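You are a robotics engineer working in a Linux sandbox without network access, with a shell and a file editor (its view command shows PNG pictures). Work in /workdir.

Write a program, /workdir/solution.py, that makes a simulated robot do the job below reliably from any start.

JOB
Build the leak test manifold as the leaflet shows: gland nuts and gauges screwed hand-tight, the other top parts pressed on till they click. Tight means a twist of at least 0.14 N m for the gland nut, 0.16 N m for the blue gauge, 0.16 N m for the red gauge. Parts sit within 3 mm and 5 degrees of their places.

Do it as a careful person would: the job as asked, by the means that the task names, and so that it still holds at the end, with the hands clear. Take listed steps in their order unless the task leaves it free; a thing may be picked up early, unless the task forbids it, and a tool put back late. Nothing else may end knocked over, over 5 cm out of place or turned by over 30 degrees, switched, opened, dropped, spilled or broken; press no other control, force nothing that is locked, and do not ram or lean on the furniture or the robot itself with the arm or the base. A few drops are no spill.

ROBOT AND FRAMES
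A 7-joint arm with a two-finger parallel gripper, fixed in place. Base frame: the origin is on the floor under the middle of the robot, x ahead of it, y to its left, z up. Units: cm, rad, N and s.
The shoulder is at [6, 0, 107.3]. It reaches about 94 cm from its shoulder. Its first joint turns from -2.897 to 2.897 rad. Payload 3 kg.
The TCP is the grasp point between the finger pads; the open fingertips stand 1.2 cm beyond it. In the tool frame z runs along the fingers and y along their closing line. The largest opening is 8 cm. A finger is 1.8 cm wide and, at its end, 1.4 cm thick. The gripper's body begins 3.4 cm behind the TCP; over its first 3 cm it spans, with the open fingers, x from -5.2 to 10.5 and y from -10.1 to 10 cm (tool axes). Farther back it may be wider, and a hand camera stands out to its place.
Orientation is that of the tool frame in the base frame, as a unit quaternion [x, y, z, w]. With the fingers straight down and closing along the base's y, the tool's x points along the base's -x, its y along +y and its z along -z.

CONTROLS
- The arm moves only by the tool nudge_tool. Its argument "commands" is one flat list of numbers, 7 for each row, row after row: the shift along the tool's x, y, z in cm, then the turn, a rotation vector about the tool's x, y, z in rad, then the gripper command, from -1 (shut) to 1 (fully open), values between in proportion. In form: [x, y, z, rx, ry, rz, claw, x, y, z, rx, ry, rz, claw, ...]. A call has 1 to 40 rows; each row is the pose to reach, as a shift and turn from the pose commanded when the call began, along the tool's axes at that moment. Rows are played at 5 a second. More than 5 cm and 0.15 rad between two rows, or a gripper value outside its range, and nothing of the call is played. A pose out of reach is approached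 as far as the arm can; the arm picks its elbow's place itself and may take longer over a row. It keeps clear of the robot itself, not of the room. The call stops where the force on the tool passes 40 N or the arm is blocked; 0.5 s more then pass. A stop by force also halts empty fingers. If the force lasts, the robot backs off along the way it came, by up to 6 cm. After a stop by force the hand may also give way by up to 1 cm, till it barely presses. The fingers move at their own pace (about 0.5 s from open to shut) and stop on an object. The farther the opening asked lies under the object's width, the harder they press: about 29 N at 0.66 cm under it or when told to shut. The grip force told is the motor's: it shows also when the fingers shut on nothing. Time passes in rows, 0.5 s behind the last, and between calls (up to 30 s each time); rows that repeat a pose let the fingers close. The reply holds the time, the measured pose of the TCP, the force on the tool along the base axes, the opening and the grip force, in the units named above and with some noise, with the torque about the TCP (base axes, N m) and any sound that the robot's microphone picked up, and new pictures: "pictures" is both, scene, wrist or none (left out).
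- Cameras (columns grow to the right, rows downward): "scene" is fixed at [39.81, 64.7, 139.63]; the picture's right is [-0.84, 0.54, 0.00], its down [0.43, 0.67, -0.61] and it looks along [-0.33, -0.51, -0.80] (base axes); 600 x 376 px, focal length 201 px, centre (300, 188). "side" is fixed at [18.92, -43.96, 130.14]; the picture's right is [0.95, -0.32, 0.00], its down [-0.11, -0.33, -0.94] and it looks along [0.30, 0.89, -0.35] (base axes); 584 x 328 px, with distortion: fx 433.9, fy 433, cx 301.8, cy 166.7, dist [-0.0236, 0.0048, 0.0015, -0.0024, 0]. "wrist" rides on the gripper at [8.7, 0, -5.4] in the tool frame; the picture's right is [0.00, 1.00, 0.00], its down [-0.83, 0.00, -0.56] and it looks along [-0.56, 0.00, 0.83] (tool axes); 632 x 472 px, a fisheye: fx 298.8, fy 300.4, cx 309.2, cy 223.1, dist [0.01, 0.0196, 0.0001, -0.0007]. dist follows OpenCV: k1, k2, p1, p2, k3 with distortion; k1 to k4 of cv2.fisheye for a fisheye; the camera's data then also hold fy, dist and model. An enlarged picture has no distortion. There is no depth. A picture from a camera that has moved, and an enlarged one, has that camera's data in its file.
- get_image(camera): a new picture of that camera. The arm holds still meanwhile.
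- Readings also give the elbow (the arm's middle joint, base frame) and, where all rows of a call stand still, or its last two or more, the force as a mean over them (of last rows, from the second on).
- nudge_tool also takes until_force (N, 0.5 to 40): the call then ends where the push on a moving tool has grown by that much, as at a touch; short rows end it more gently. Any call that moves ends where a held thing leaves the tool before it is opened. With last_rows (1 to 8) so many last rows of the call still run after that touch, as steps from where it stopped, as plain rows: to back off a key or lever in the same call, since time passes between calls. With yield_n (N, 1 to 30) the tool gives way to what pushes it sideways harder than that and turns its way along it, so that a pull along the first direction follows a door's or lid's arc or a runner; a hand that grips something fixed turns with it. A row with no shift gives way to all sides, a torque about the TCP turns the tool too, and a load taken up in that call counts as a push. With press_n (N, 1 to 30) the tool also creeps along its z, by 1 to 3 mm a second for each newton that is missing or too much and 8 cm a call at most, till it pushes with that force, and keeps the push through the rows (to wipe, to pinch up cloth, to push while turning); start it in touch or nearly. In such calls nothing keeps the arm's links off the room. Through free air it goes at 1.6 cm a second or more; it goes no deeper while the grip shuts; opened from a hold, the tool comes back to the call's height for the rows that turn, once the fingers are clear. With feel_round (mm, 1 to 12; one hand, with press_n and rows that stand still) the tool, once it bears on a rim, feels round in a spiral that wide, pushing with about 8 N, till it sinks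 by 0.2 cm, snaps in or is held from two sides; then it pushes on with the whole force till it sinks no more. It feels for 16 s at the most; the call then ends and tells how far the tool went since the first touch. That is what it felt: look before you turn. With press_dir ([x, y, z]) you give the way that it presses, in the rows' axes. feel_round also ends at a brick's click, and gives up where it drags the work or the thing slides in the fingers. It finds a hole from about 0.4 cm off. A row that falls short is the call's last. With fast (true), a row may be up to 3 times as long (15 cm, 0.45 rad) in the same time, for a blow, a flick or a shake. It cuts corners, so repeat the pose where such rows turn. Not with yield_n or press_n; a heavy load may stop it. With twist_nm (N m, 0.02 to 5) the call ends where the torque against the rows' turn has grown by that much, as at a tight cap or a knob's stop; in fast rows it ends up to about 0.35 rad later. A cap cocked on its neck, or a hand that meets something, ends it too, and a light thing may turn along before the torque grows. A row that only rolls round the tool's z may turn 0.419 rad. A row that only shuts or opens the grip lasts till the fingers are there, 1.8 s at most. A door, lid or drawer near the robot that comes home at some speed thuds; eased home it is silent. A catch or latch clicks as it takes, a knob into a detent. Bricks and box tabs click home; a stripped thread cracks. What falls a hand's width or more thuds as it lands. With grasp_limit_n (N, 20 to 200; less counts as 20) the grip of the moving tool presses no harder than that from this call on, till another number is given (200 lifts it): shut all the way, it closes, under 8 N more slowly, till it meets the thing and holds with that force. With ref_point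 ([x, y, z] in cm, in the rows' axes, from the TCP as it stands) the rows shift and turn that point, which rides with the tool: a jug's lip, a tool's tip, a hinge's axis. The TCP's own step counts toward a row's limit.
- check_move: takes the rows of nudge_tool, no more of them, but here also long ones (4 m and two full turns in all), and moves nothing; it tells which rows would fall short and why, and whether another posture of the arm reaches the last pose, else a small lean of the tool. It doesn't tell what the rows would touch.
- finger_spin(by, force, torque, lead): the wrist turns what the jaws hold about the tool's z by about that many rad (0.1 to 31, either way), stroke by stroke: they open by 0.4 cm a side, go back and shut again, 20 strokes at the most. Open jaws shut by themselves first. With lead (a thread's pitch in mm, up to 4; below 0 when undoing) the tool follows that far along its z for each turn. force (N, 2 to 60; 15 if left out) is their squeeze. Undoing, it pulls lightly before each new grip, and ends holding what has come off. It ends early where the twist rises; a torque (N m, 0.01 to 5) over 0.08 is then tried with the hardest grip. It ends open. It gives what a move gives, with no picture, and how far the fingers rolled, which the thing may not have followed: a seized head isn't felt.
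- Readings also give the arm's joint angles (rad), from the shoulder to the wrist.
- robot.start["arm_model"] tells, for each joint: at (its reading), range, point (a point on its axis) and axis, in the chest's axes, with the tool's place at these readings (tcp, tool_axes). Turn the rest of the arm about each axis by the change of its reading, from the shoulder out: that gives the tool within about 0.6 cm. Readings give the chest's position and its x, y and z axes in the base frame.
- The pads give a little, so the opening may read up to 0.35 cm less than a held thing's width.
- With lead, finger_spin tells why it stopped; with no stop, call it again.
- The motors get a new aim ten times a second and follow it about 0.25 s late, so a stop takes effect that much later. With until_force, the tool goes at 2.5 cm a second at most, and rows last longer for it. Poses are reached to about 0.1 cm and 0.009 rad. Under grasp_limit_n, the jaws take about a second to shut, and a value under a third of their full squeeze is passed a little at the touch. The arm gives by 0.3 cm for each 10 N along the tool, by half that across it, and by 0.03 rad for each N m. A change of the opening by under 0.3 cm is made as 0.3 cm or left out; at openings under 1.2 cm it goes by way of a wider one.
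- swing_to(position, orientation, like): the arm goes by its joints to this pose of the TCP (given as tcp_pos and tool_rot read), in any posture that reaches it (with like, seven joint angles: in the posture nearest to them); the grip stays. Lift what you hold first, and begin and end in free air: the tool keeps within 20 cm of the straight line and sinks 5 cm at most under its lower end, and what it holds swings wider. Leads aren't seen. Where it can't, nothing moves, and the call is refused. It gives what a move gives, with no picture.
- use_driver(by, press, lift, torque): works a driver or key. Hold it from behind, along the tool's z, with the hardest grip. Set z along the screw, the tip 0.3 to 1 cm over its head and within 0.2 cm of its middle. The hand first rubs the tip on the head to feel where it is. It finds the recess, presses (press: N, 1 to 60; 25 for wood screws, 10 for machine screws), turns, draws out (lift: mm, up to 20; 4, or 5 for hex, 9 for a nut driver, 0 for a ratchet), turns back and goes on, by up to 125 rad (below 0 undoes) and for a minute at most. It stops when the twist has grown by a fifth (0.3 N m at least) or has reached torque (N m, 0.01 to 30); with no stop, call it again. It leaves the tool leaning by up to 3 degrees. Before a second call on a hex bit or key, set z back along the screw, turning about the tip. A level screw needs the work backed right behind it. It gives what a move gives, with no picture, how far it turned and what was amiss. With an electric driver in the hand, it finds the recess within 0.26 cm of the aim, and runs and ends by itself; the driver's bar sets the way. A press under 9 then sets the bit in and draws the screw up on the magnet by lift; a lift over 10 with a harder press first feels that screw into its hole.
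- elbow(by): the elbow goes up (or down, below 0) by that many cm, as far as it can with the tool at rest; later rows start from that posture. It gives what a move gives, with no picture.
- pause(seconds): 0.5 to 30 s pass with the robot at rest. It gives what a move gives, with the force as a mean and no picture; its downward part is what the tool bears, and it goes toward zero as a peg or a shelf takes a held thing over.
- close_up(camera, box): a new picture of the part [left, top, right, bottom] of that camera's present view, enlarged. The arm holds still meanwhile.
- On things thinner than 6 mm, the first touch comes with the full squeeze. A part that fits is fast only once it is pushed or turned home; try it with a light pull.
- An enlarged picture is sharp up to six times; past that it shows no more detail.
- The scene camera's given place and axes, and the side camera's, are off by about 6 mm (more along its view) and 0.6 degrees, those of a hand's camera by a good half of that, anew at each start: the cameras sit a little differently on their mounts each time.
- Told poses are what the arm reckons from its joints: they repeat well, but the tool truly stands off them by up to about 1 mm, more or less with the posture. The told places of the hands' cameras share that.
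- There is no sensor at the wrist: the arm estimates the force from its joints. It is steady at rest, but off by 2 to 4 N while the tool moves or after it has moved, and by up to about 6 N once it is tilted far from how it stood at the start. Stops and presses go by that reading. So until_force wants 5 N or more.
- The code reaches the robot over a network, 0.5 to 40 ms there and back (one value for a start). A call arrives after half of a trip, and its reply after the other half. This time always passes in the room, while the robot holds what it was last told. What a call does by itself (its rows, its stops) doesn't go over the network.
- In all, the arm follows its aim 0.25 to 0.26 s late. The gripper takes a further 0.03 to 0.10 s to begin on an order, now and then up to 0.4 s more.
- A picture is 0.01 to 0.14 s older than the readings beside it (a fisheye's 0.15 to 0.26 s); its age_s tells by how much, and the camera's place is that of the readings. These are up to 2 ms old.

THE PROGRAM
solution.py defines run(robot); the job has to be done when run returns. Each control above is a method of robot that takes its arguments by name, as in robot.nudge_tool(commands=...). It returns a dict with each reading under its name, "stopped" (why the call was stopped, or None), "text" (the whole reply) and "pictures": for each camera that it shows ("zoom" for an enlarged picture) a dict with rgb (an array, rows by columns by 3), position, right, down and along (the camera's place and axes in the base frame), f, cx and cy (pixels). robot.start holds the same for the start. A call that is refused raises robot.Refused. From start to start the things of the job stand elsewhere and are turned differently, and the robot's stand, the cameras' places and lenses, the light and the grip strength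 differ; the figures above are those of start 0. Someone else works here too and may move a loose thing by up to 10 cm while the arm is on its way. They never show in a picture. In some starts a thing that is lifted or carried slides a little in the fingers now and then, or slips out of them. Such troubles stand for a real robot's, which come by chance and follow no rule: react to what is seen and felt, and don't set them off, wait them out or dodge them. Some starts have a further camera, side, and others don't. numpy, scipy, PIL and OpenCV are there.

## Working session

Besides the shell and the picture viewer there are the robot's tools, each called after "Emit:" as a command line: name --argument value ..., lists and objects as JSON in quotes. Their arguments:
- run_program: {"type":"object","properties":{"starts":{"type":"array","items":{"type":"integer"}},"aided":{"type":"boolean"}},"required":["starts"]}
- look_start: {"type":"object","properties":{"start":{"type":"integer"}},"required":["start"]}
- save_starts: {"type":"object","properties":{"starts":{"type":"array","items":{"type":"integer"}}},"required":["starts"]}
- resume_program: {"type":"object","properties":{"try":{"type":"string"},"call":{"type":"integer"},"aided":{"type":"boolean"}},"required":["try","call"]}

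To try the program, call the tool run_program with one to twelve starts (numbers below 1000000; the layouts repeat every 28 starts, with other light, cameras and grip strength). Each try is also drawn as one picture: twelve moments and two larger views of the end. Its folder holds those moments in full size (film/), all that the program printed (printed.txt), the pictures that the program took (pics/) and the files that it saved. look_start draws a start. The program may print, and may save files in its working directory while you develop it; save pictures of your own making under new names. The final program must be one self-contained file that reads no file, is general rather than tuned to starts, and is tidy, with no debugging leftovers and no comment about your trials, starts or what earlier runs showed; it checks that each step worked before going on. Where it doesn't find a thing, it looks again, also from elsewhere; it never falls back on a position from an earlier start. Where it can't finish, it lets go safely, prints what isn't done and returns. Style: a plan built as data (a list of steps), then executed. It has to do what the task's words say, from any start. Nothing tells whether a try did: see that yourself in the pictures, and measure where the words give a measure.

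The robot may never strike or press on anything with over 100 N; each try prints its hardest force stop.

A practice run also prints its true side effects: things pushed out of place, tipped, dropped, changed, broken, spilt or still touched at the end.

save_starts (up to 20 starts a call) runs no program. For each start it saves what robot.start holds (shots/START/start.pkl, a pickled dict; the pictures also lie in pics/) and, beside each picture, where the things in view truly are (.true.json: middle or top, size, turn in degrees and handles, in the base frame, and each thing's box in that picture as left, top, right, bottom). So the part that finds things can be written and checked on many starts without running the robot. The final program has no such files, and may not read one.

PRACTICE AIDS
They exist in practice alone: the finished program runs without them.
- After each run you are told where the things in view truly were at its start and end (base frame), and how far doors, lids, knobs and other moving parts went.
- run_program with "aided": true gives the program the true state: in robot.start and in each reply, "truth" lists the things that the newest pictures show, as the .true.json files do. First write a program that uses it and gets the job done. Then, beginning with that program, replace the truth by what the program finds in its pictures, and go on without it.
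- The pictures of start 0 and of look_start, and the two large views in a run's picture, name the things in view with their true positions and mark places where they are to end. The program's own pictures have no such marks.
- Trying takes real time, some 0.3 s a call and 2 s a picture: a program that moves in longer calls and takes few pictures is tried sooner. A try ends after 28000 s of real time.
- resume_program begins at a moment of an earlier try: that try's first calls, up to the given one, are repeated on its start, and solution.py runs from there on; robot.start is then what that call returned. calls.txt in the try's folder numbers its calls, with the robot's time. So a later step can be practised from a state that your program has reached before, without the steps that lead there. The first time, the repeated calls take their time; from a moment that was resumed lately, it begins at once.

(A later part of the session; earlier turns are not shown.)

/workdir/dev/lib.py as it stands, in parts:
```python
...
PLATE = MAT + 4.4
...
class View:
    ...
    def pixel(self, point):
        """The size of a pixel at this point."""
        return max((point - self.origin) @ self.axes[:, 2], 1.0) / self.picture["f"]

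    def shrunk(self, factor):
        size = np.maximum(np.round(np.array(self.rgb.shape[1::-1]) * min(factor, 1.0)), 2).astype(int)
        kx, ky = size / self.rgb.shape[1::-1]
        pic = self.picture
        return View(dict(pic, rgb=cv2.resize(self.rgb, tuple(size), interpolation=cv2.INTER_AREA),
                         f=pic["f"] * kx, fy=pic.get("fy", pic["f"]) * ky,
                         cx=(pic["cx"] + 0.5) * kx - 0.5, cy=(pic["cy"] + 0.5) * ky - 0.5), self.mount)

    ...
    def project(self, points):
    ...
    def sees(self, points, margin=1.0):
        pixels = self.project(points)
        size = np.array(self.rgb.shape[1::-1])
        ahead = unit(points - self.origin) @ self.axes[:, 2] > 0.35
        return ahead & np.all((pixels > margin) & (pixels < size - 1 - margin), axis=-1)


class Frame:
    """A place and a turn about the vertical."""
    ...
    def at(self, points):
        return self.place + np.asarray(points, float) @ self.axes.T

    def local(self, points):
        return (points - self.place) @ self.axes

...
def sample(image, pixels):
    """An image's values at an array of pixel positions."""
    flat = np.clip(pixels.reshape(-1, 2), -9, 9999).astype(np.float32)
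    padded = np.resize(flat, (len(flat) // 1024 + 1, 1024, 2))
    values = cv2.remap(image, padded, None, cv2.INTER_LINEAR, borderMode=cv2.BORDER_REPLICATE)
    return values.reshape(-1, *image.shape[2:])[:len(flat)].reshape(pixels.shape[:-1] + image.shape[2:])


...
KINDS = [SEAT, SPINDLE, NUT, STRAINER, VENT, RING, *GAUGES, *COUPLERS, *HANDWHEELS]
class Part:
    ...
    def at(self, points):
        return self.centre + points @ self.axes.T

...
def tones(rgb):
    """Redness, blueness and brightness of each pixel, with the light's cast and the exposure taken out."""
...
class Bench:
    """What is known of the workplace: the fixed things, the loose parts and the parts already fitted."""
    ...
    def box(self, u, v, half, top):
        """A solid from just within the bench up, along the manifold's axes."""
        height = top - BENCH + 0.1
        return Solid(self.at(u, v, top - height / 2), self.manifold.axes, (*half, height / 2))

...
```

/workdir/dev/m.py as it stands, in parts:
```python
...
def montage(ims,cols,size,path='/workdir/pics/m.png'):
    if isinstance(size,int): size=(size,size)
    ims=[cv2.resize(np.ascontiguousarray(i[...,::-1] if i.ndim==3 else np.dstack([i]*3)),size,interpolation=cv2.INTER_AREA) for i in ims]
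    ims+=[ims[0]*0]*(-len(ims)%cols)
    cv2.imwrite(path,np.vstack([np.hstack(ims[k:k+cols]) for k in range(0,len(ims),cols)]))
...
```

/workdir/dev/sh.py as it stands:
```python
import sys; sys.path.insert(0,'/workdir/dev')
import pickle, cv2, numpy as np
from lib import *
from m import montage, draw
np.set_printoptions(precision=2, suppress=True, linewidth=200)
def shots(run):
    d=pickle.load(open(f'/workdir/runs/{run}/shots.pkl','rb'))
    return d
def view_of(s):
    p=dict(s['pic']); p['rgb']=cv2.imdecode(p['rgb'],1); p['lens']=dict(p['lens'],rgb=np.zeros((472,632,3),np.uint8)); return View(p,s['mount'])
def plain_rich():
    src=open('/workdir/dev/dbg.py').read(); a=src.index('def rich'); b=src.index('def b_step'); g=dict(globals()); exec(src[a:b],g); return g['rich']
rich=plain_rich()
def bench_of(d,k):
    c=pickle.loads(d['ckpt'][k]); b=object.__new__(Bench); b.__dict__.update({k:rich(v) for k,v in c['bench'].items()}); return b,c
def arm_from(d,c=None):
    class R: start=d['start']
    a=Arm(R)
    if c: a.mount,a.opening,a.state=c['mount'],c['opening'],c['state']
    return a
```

Emit:
run_program --starts '[5,7,8,10,11,18]' --aided true

```text
start 5: the program ran to its end; ended at 411 s after 269 calls; force stops 0; side effects: none; picture: runs/025_start5/film.png
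truly, at the start (base frame, cm): valve seat middle [63.5, 55.5, 84.8], turned 149.0 degrees; valve spindle middle [42.9, 16.9, 85.9], turned 24.0 degrees; valve seat middle [57.3, 56.5, 84.8], turned 3.0 degrees; valve spindle middle [50.9, 3.8, 84.6], turned 166.0 degrees; valve spindle middle [48.8, 34.6, 85.9], turned -135.0 degrees; gauze strainer middle [68.8, 45.5, 85.3], turned 47.0 degrees; gland nut middle [46.7, 62.2, 84.9], turned 76.0 degrees; gland nut middle [45.0, 42.0, 84.9], turned -35.0 degrees; gland nut middle [40.0, 55.4, 84.9], turned 32.0 degrees; sight ring middle [51.0, 55.8, 84.9], turned -94.0 degrees; safety vent middle [38.9, 40.1, 84.9], turned -66.0 degrees; blue gauge middle [44.3, 8.2, 86.4], turned 16.0 degrees; red gauge middle [54.2, 12.5, 87.1], turned -90.0 degrees; blue coupler middle [45.9, 55.4, 85.4], turned 100.0 degrees; red coupler middle [59.4, 66.5, 85.5], turned -139.0 degrees; blue handwheel middle [42.2, 47.5, 85.2], turned 83.0 degrees
truly, at the end (base frame, cm): valve seat middle [61.3, 43.4, 89.2], turned -127.0 degrees; valve spindle middle [58.3, 34.5, 89.2], turned 44.0 degrees; valve seat middle [51.3, 60.4, 84.8], turned -1.0 degrees; valve spindle middle [59.5, 26.3, 90.3], turned 94.0 degrees; valve seat middle [56.7, 28.0, 89.6], turned 51.0 degrees; valve spindle middle [56.7, 46.0, 88.5], turned -110.0 degrees; gauze strainer middle [55.6, 49.9, 89.7], turned 140.0 degrees; gland nut middle [46.7, 62.2, 84.9], turned 76.0 degrees; gland nut middle [45.0, 42.0, 84.9], turned -35.0 degrees; gland nut middle [62.7, 29.4, 89.3], turned 9.0 degrees; sight ring middle [62.9, 44.1, 89.9], turned -71.0 degrees; safety vent middle [38.9, 40.1, 84.9], turned -66.0 degrees; blue gauge middle [44.3, 8.2, 86.4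], turned 16.0 degrees; red gauge middle [54.2, 12.5, 87.1], turned -90.0 degrees; blue coupler middle [45.9, 55.4, 85.4], turned 100.0 degrees; red coupler middle [59.4, 66.5, 85.5], turned -139.0 degrees

start 7: the program ran to its end; ended at 345 s after 223 calls; force stops 0; side effects: none; picture: runs/025_start7/film.png
truly, at the start (base frame, cm): valve seat middle [13.4, 60.3, 84.8], turned 77.0 degrees; valve spindle middle [19.8, 46.4, 85.9], turned -176.0 degrees; valve seat middle [13.3, 55.2, 84.8], turned -101.0 degrees; valve spindle middle [22.8, 38.9, 85.9], turned -145.0 degrees; valve seat middle [26.6, 38.2, 84.8], turned 25.0 degrees; valve spindle middle [24.0, 45.4, 85.9], turned -75.0 degrees; gauze strainer middle [32.5, 49.4, 85.3], turned -177.0 degrees; gland nut middle [15.2, 45.9, 84.9], turned -146.0 degrees; gland nut middle [9.6, 48.5, 84.9], turned 101.0 degrees; gland nut middle [7.6, 64.7, 84.9], turned 142.0 degrees; sight ring middle [3.4, 47.6, 84.9], turned -173.0 degrees; safety vent middle [49.3, 55.0, 85.0], turned 179.0 degrees; blue gauge middle [42.1, 42.6, 86.4], turned -3.0 degrees; red gauge middle [52.1, 37.5, 86.4], turned -67.0 degrees; blue coupler middle [26.3, 51.2, 85.4], turned -37.0 degrees; red coupler middle [32.4, 67.6, 85.5], turned 159.0 degrees
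truly, at the end (base frame, cm): valve seat middle [39.7, 59.6, 89.2], turned -122.0 degrees; valve spindle middle [14.9, 57.8, 84.8], turned -86.0 degrees; valve seat middle [15.4, 52.2, 84.8], turned -24.0 degrees; valve spindle middle [27.5, 63.2, 89.2], turned 91.0 degrees; valve seat middle [8.7, 57.5, 84.8], turned 56.0 degrees; valve spindle middle [29.6, 60.5, 89.2], turned 90.0 degrees; gauze strainer middle [23.9, 60.3, 89.5], turned -42.0 degrees; gland nut middle [15.2, 45.9, 84.9], turned -146.0 degrees; gland nut middle [27.8, 61.1, 89.8], turned 111.0 degrees; gland nut middle [7.6, 64.7, 84.9], turned 142.0 degrees; sight ring middle [44.8, 62.0, 89.9], turned 7.0 degrees; safety vent middle [49.3, 55.0, 85.0], turned 179.0 degrees; blue gauge middle [42.1, 42.6, 86.4], turned -3.0 degrees; red gauge middle [52.1, 37.5, 86.4], turned -67.0 degrees; blue coupler middle [26.3, 51.2, 85.4], turned -37.0 degrees; red coupler middle [32.4, 67.6, 85.5], turned 159.0 degrees

start 8: the program ran to its end; ended at 451 s after 281 calls; force stops 0; side effects: none; picture: runs/025_start8/film.png
truly, at the start (base frame, cm): valve seat middle [43.9, 56.5, 84.8], turned 152.0 degrees; valve spindle middle [50.9, 26.8, 85.9], turned -24.0 degrees; valve seat middle [45.8, 48.4, 84.8], turned -145.0 degrees; valve spindle middle [52.5, 8.8, 84.6], turned -33.0 degrees; valve seat middle [41.8, 67.6, 84.8], turned -43.0 degrees; valve spindle middle [66.3, 27.6, 85.9], turned 59.0 degrees; gauze strainer middle [50.9, 47.9, 85.3], turned -86.0 degrees; gland nut middle [56.8, 67.2, 84.9], turned -25.0 degrees; gland nut middle [38.1, 31.4, 84.9], turned -24.0 degrees; gland nut middle [41.3, 18.7, 84.9], turned -16.0 degrees; sight ring middle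 [48.2, 70.0, 84.9], turned 20.0 degrees; blue gauge middle [71.5, 19.8, 86.6], turned -91.0 degrees; red gauge middle [62.2, 22.7, 86.0], turned -169.0 degrees; blue coupler middle [36.9, 54.2, 85.4], turned -165.0 degrees; red coupler middle [48.6, 40.8, 85.5], turned -158.0 degrees; blue handwheel middle [38.1, 43.0, 85.2], turned 159.0 degrees
truly, at the end (base frame, cm):

start 10: the program ran to its end; ended at 406 s after 275 calls; force stops 0; side effects: none; picture: runs/025_start10/film.png
truly, at the start (base frame, cm): valve seat middle [18.4, 47.3, 84.8], turned -109.0 degrees; valve spindle middle [39.8, 40.0, 85.9], turned -56.0 degrees; valve seat middle [16.0, 66.3, 84.8], turned -138.0 degrees; valve spindle middle [13.2, 45.4, 85.9], turned -116.0 degrees; valve seat middle [5.2, 57.9, 84.8], turned 93.0 degrees; valve spindle middle [59.2, 36.2, 84.6], turned 45.0 degrees; gauze strainer middle [-0.8, 65.1, 85.3], turned -63.0 degrees; gland nut middle [3.3, 61.7, 84.9], turned -140.0 degrees; gland nut middle [18.3, 70.5, 84.9], turned -129.0 degrees; gland nut middle [14.0, 54.8, 84.9], turned -30.0 degrees; sight ring middle [35.9, 58.9, 84.9], turned 136.0 degrees; safety vent middle [46.6, 43.8, 84.9], turned 169.0 degrees; blue gauge middle [47.1, 29.7, 86.4], turned -27.0 degrees; red gauge middle [33.6, 22.5, 86.4], turned 80.0 degrees; blue coupler middle [1.7, 51.1, 85.4], turned 120.0 degrees; red coupler middle [14.0, 78.5, 85.5], turned -108.0 degrees
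truly, at the end (base frame, cm):

start 11: the program ran to its end; ended at 372 s after 245 calls; force stops 0; side effects: none; picture: runs/025_start11/film.png
truly, at the start (base frame, cm): valve seat middle [17.1, 42.9, 84.8], turned 71.0 degrees; valve spindle middle [23.4, 34.4, 85.9], turned -34.0 degrees; valve seat middle [67.2, 52.6, 84.8], turned 50.0 degrees; valve spindle middle [38.2, 33.3, 85.9], turned 15.0 degrees; valve seat middle [62.7, 52.6, 84.8], turned 134.0 degrees; valve spindle middle [45.7, 43.5, 85.9], turned -41.0 degrees; gauze strainer middle [28.7, 23.3, 85.3], turned -118.0 degrees; gland nut middle [20.5, 38.5, 84.9], turned -101.0 degrees; gland nut middle [30.3, 34.6, 84.9], turned -122.0 degrees; gland nut middle [29.6, 16.9, 84.9], turned 1.0 degrees; sight ring middle [25.9, 27.0, 84.9], turned -127.0 degrees; safety vent middle [68.6, 57.6, 84.9], turned 132.0 degrees; blue gauge middle [51.0, 62.3, 86.4], turned -96.0 degrees; red gauge middle [56.9, 48.0, 86.4], turned -98.0 degrees; blue coupler middle [39.2, 22.3, 85.4], turned -10.0 degrees; red coupler middle [35.1, 28.0, 85.5], turned -7.0 degrees
truly, at the end (base frame, cm): valve seat middle [33.4, 42.9, 89.6], turned 72.0 degrees; valve spindle middle [39.2, 48.4, 89.8], turned -36.0 degrees; valve seat middle [46.1, 55.6, 89.6], turned 69.0 degrees; valve spindle middle [35.2, 43.4, 89.2], turned -161.0 degrees; valve seat middle [24.3, 53.8, 84.6], turned -152.0 degrees; valve spindle middle [38.1, 50.8, 90.3], turned 121.0 degrees; gauze strainer middle [36.6, 47.5, 89.7], turned 176.0 degrees; gland nut middle [20.5, 38.5, 84.9], turned -101.0 degrees; gland nut middle [40.4, 52.1, 89.3], turned -173.0 degrees; gland nut middle [29.6, 16.9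, 84.9], turned 1.0 degrees; sight ring middle [37.3, 61.1, 85.4], turned -23.0 degrees; safety vent middle [68.6, 57.6, 84.9], turned 132.0 degrees; blue gauge middle [51.0, 62.3, 86.4], turned -96.0 degrees; red gauge middle [56.9, 48.0, 86.4], turned -98.0 degrees; blue coupler middle [39.2, 22.3, 85.4], turned -10.0 degrees; red coupler middle [35.1, 28.0, 85.5], turned -7.0 degrees

start 18: the program ran to its end; ended at 348 s after 233 calls; force stops 0; side effects: none; picture: runs/025_start18/film.png
truly, at the start (base frame, cm): valve seat middle [44.0, 38.9, 84.8], turned 93.0 degrees; valve spindle middle [39.8, 58.0, 85.9], turned 178.0 degrees; valve seat middle [49.5, 21.5, 84.8], turned -48.0 degrees; valve spindle middle [39.0, 8.4, 85.9], turned -117.0 degrees; valve seat middle [69.3, 26.6, 84.7], turned 106.0 degrees; valve spindle middle [47.0, 44.7, 85.9], turned 126.0 degrees; gauze strainer middle [39.4, 48.0, 85.3], turned -88.0 degrees; gland nut middle [54.4, 52.3, 84.9], turned 34.0 degrees; gland nut middle [45.7, 56.1, 84.9], turned -15.0 degrees; gland nut middle [46.3, 27.9, 84.9], turned 56.0 degrees; sight ring middle [67.0, 47.9, 84.9], turned -82.0 degrees; safety vent middle [46.2, 14.0, 84.9], turned 107.0 degrees; blue gauge middle [66.0, 15.4, 86.4], turned -36.0 degrees; red gauge middle [54.2, 7.5, 87.1], turned -90.0 degrees; blue coupler middle [67.3, 37.6, 85.4], turned -134.0 degrees; red coupler middle [63.4, 57.2, 85.5], turned -61.0 degrees
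truly, at the end (base frame, cm): valve seat middle [64.5, 36.0, 89.2], turned 129.0 degrees; valve spindle middle [59.9, 34.6, 89.2], turned -123.0 degrees; valve seat middle [58.7, 42.3, 89.2], turned -86.0 degrees; valve spindle middle [56.3, 19.1, 90.3], turned -153.0 degrees; valve seat middle [59.1, 31.9, 89.2], turned -124.0 degrees; valve spindle middle [55.5, 23.4, 89.7], turned 9.0 degrees; gauze strainer middle [60.6, 36.2, 89.5], turned 74.0 degrees; gland nut middle [57.8, 37.0, 89.3], turned 1.0 degrees; gland nut middle [45.7, 56.1, 84.9], turned -15.0 degrees; gland nut middle [46.3, 27.9, 84.9], turned 56.0 degrees; sight ring middle [61.0, 25.0, 89.3], turned -3.0 degrees; safety vent middle [46.2, 14.0, 84.9], turned 107.0 degrees; blue gauge middle [66.0, 15.4, 86.4], turned -36.0 degrees; red gauge middle [54.2, 7.5, 87.1], turned -90.0 degrees; blue coupler middle [67.3, 37.6, 85.4], turned -134.0 degrees; red coupler middle [63.4, 57.2, 85.5], turned -61.0 degrees
```

```bash
cd /workdir; for s in 5 8 10; do grep -v '^     #' runs/025_start$s/log.txt | grep -A12 'tilt 9[0-9] q' | cut -c1-130 | head -16; done; grep -h 'dropped\|!!\|FAIL' runs/025*/log.txt | cut -c1-100 | grep -v 'dropped' ; cat > dev/t33.py <<'E'
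from sh import *
ims=[]
for s in (7,18,11):
    d=shots(f'025_start{s}')
    c=[view_of(x).rgb for x in d['shots'] if x.get('tag')=='close']
    ims+=c[0:14:2]+c[1:14:2]
montage(ims,7,230)
E
cd dev; rm -f ../pics/m.png; python t33.py
```

```text
bearings [-0.45 -0.33  0.39 -0.01  0.01 -0.01] [59.52 36.93 88.6 ] 4.717 19 [('gland nut', '[-25.1 -12.6] z84.90 tilt 1 q0.29'), (
== 0 valve seat
  inspect valve seat [-19.5  -2.1] z84.81 tilt 0 q0.73 moved 0.1 err [ 0.05 -0.05  0.01] tilt 0
  pick pitch 0 lean 0 cost 0.5 w 1.40 held [0.  0.  0.7] 
  !! the fingers missed the valve seat
  recover
== 1 valve spindle
  inspect valve spindle [  2.4 -10.7] z85.90 tilt 0 q0.54 moved 0.1 err [ 0.07 -0.09  0.  ] tilt 0
  pick pitch 0 lean 0 cost 0.0 w 0.78 held [0.   0.   0.95] 
  hold [-0.02  0.    0.96] tilt 0 true [-0.01  0.2   0.94] tilt 0
  dropped port [-9.29 -2.58] 1.5 (array([-9.08, -2.78, -0.1 ]), 0)
== 2 valve seat
  inspect valve seat [-18.5   4.2] z84.80 tilt 0 q0.72 moved 6.3 err [ 0.11 -0.1   0.  ] tilt 0
--
  inspect valve spindle [33.1 -8.8] z84.64 tilt 98 q0.34 moved 0.5 err [-0.07 -0.03  0.04] tilt 98
  pick pitch -82 lean 15 cost 11.1 w 1.40 held [-1.01  0.    0.67] 
bearings [ 0.01  0.14  0.63  0.01  0.   -0.01] [59.55 41.98 88.6 ] 4.721 19 [('valve spindle', '[33.3 -7.3] z84.65 tilt 98 q0.22')
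== 0 valve seat
  inspect valve seat [-25.7 -17.5] z84.80 tilt 0 q0.68 moved 0.2 err [-0.   -0.04  0.  ] tilt 0
  pick pitch 0 lean 0 cost 0.3 w 1.40 held [0.  0.  0.7] 
  !! the fingers missed the valve seat
  recover
== 1 valve spindle
  inspect valve spindle [15.2 -8.5] z85.90 tilt 0 q0.47 moved 0.2 err [ 0.25 -0.07  0.  ] tilt 0
  pick pitch 0 lean 0 cost 0.0 w 0.78 held [0.   0.   0.95] 
  hold [-0.02  0.    1.02] tilt 0 true [0.2  0.04 0.97] tilt 0
  dropped edge [-13.   -1.9] 3.9 (array([-24.93,  -0.74,  -3.8 ]), 98)
== 2 valve seat
  inspect valve seat None at [-25.7 -17.5] z84.80 tilt 0 q0.24 None
--
  inspect valve spindle [33.9 -7.3] z84.65 tilt 96 q0.22 moved 0.5 err [ 0.05 -0.75  0.05] tilt 98
  pick pitch -90 lean 6 cost 10.9 w 1.40 held [-0.95  0.    0.65] 
bearings [ 0.12  0.02  0.03 -0.    0.    0.  ] [30.05 54.06 88.6 ] 5.497 19 [('valve spindle', '[33.9  8. ] z84.65 tilt 98 q0.26')
== 0 valve seat
  inspect valve seat [ -3.5 -13.1] z84.81 tilt 0 q0.73 moved 0.3 err [-0.12  0.02  0.01] tilt 0
  pick pitch 0 lean 0 cost 0.3 w 1.40 held [0.  0.  0.7] 
  hold [-0.01  0.    0.72] tilt 0 true [ 0.02 -0.11  0.72] tilt 0
  dropped plain [11.79 -0.27] 3.2 (array([11.89, -0.36,  0.6 ]), 0)
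== 1 valve spindle
  inspect valve spindle [16.8 -3.1] z85.90 tilt 0 q0.37 moved 0.1 err [-0.02 -0.01  0.  ] tilt 0
  pick pitch 0 lean 0 cost 0.1 w 0.78 held [0.   0.   1.45] 
  hold [-0.03  0.    1.46] tilt 0 true [-0.06 -0.03  1.45] tilt 1
  dropped edge [13.   -3.51] 2.4 (array([13.24, -6.79, -3.3 ]), 74)
== 2 valve seat
  inspect valve seat [-20.3 -15. ] z84.81 tilt 0 q0.72 moved 0.1 err [-0.09 -0.06  0.01] tilt 0
--
  inspect valve spindle [33.2  7.9] z84.65 tilt 97 q0.48 moved 0.7 err [-0.09 -0.05  0.05] tilt 98
  pick pitch -97 lean 0 cost 11.1 w 0.78 held [1.01 0.   0.67] 
  !! the fingers missed the valve seat
  !! the fingers missed the valve seat
```

View /workdir/pics/m.png

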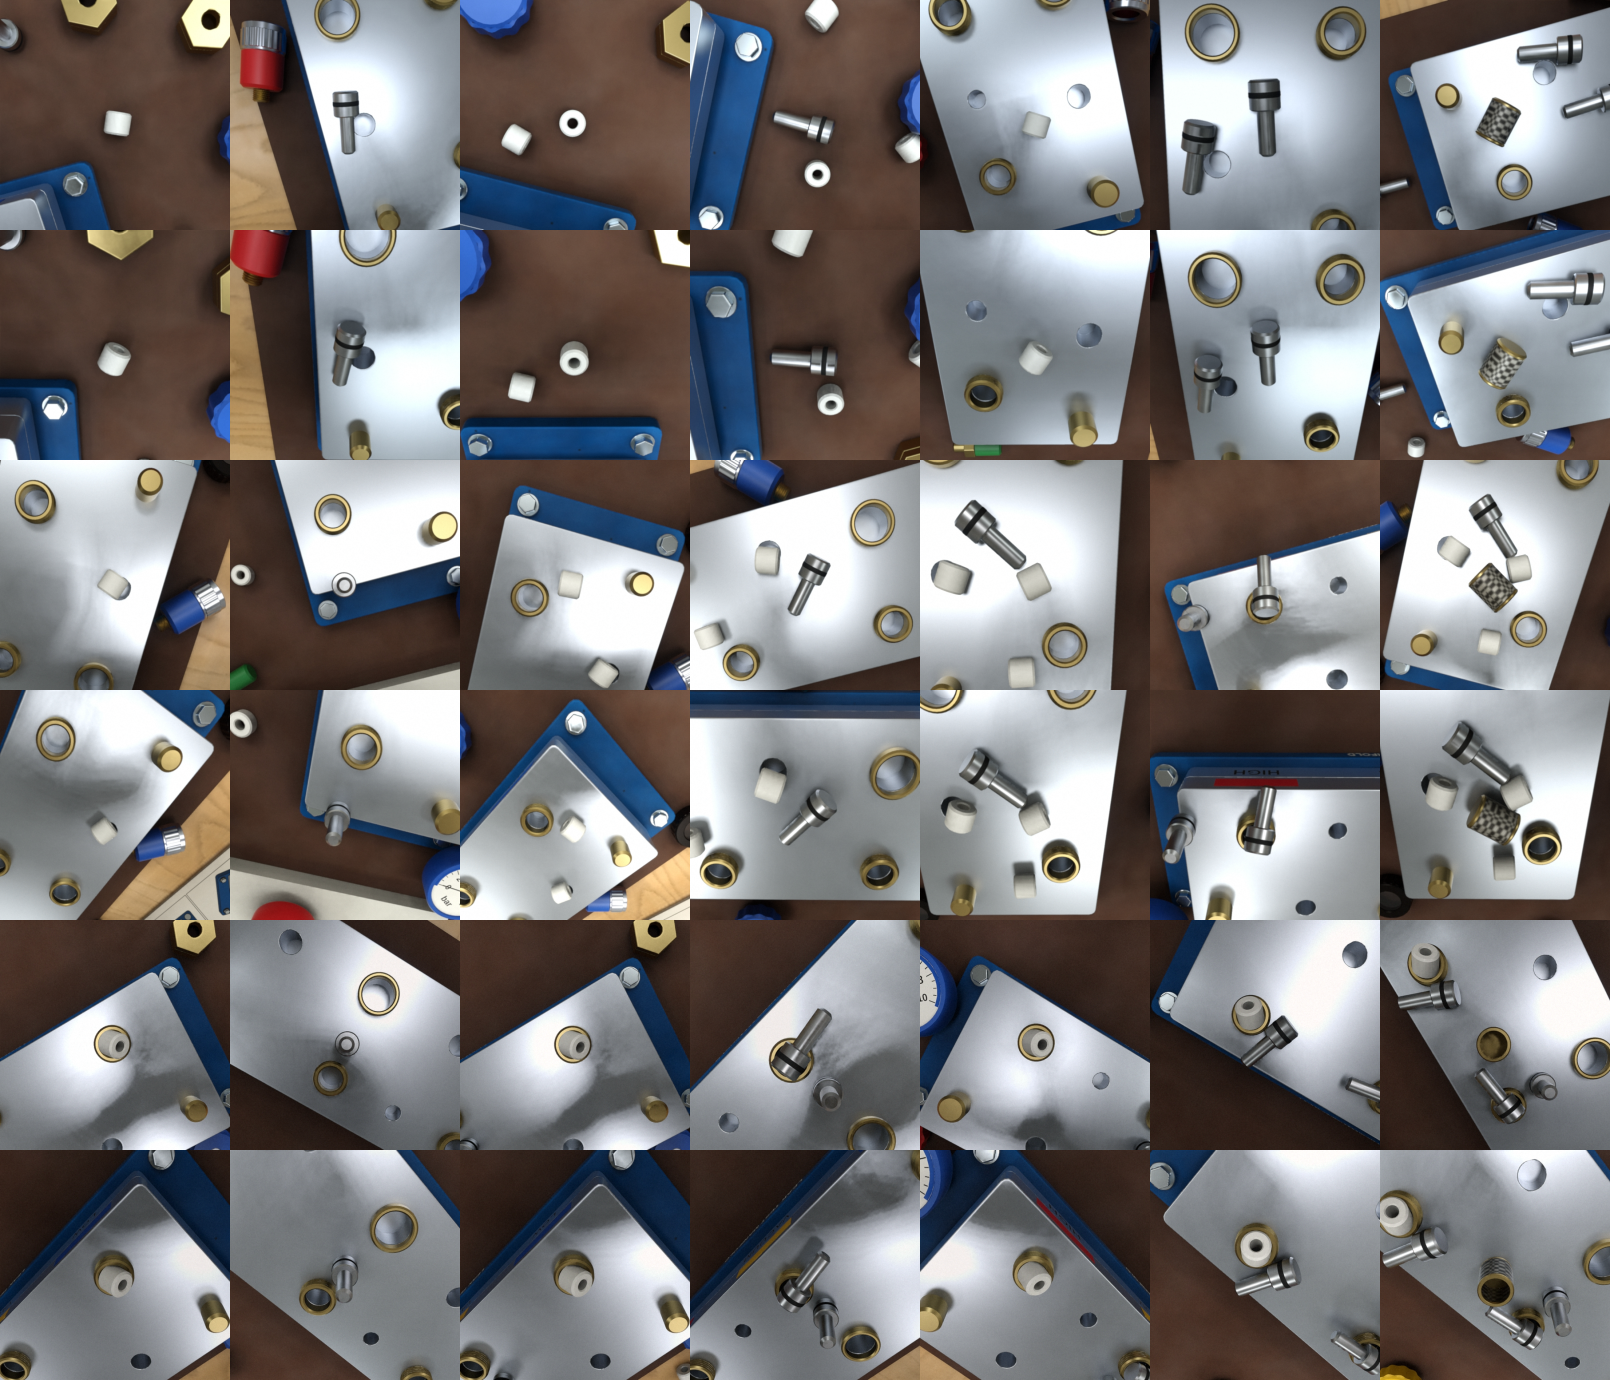

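```bash
cd /workdir/dev && cat > t34.py <<'E'
from sh import *
K={k.name:k for k in KINDS}
rows={'plate':[],'foot':[],'seat':[],'spindle':[],'nut':[],'boss':[]}
for s in (5,7,8,10,11,18):
    d=shots(f'025_start{s}'); F=Frame(*d['manifold']); b=Bench(F); block=b.box(0,0,(13.1,5.2),PLATE); per={k:[] for k in rows}
    for x in d['shots']:
        if x.get('tag') not in('close','wide'): continue
        v=view_of(x); v=v.shrunk(10*v.pixel(F.place)); t=tones(v.rgb)
        def take(name,P):
            P=np.atleast_2d(P); ok=v.sees(P,2)
            if ok.any(): per[name].append(sample(t,v.project(P[ok])))
        take('plate',F.at([[u,w,0] for u in np.arange(-12,12.1,1) for w in (-4.6,0,4.6)]))
        take('foot',F.at([[u,w,-3.4] for u in (-15,15) for w in (-2,0,2) if u*F.local(v.origin)[0]>0 and abs(F.local(v.origin)[0])>11] or [[0,0,90]]))
        for th in x['truth']:
            if th['centre'][2]>PLATE:
                if th['name']=='valve seat' and th['tilt']>60: take('seat',np.array(th['centre'])+[0,0,.5])
                if th['name']=='gland nut': take('nut',np.array(th['centre'])+[.9,0,.7])
    for k in per:
        if per[k]: a=np.concatenate(per[k]); print(s,k,len(a),np.median(a,0),np.percentile(a,10,0),np.percentile(a,90,0))
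E
python t34.py
```

```text
5 plate 822 [-0.04  0.02  5.41] [-0.05 -0.01  4.93] [-0.01  0.03  5.75]
5 foot 14 [-0.79  0.48  4.22] [-0.88  0.46  4.18] [-0.73  0.51  4.27]
5 nut 6 [ 0.09 -0.35  5.49] [ 0.04 -0.42  5.26] [ 0.1  -0.3   5.62]
7 plate 842 [-0.02  0.01  5.37] [-0.04 -0.05  4.88] [0.03 0.02 5.73]
7 foot 25 [-0.8   0.47  4.1 ] [-1.    0.44  3.81] [-0.69  0.53  4.24]
7 seat 8 [ 0.   -0.05  5.5 ] [-0.01 -0.07  5.33] [ 0.02 -0.04  5.67]
7 nut 6 [ 0.17 -0.52  4.67] [ 0.13 -0.57  4.42] [ 0.19 -0.46  4.76]
8 plate 774 [-0.03  0.01  5.3 ] [-0.04 -0.02  4.8 ] [0.   0.03 5.66]
8 foot 15 [-0.76  0.46  4.14] [-0.89  0.44  3.94] [-0.71  0.47  4.17]
8 seat 8 [ 0.01 -0.05  5.5 ] [-0.01 -0.06  5.35] [ 0.02 -0.03  5.67]
10 plate 677 [-0.03  0.02  5.29] [-0.04 -0.02  4.87] [-0.01  0.03  5.63]
10 foot 48 [-0.84  0.45  4.2 ] [-0.95  0.43  4.01] [-0.77  0.49  4.34]
11 plate 993 [-0.04  0.02  5.33] [-0.05 -0.01  4.91] [-0.02  0.03  5.74]
11 foot 6 [-0.75  0.51  4.18] [-0.77  0.5   3.96] [-0.51  0.59  4.47]
11 nut 7 [ 0.11 -0.4   5.33] [ 0.1  -0.51  4.75] [ 0.13 -0.37  5.49]
18 plate 996 [-0.03  0.01  5.39] [-0.04 -0.01  4.83] [-0.    0.03  5.69]
18 foot 9 [-0.78  0.47  4.22] [-0.85  0.46  4.15] [-0.74  0.48  4.26]
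18 seat 46 [ 0.   -0.05  5.54] [-0.01 -0.07  5.38] [ 0.01 -0.02  5.64]
18 nut 6 [ 0.15 -0.53  4.64] [ 0.13 -0.74  4.58] [ 0.22 -0.43  4.96]
```

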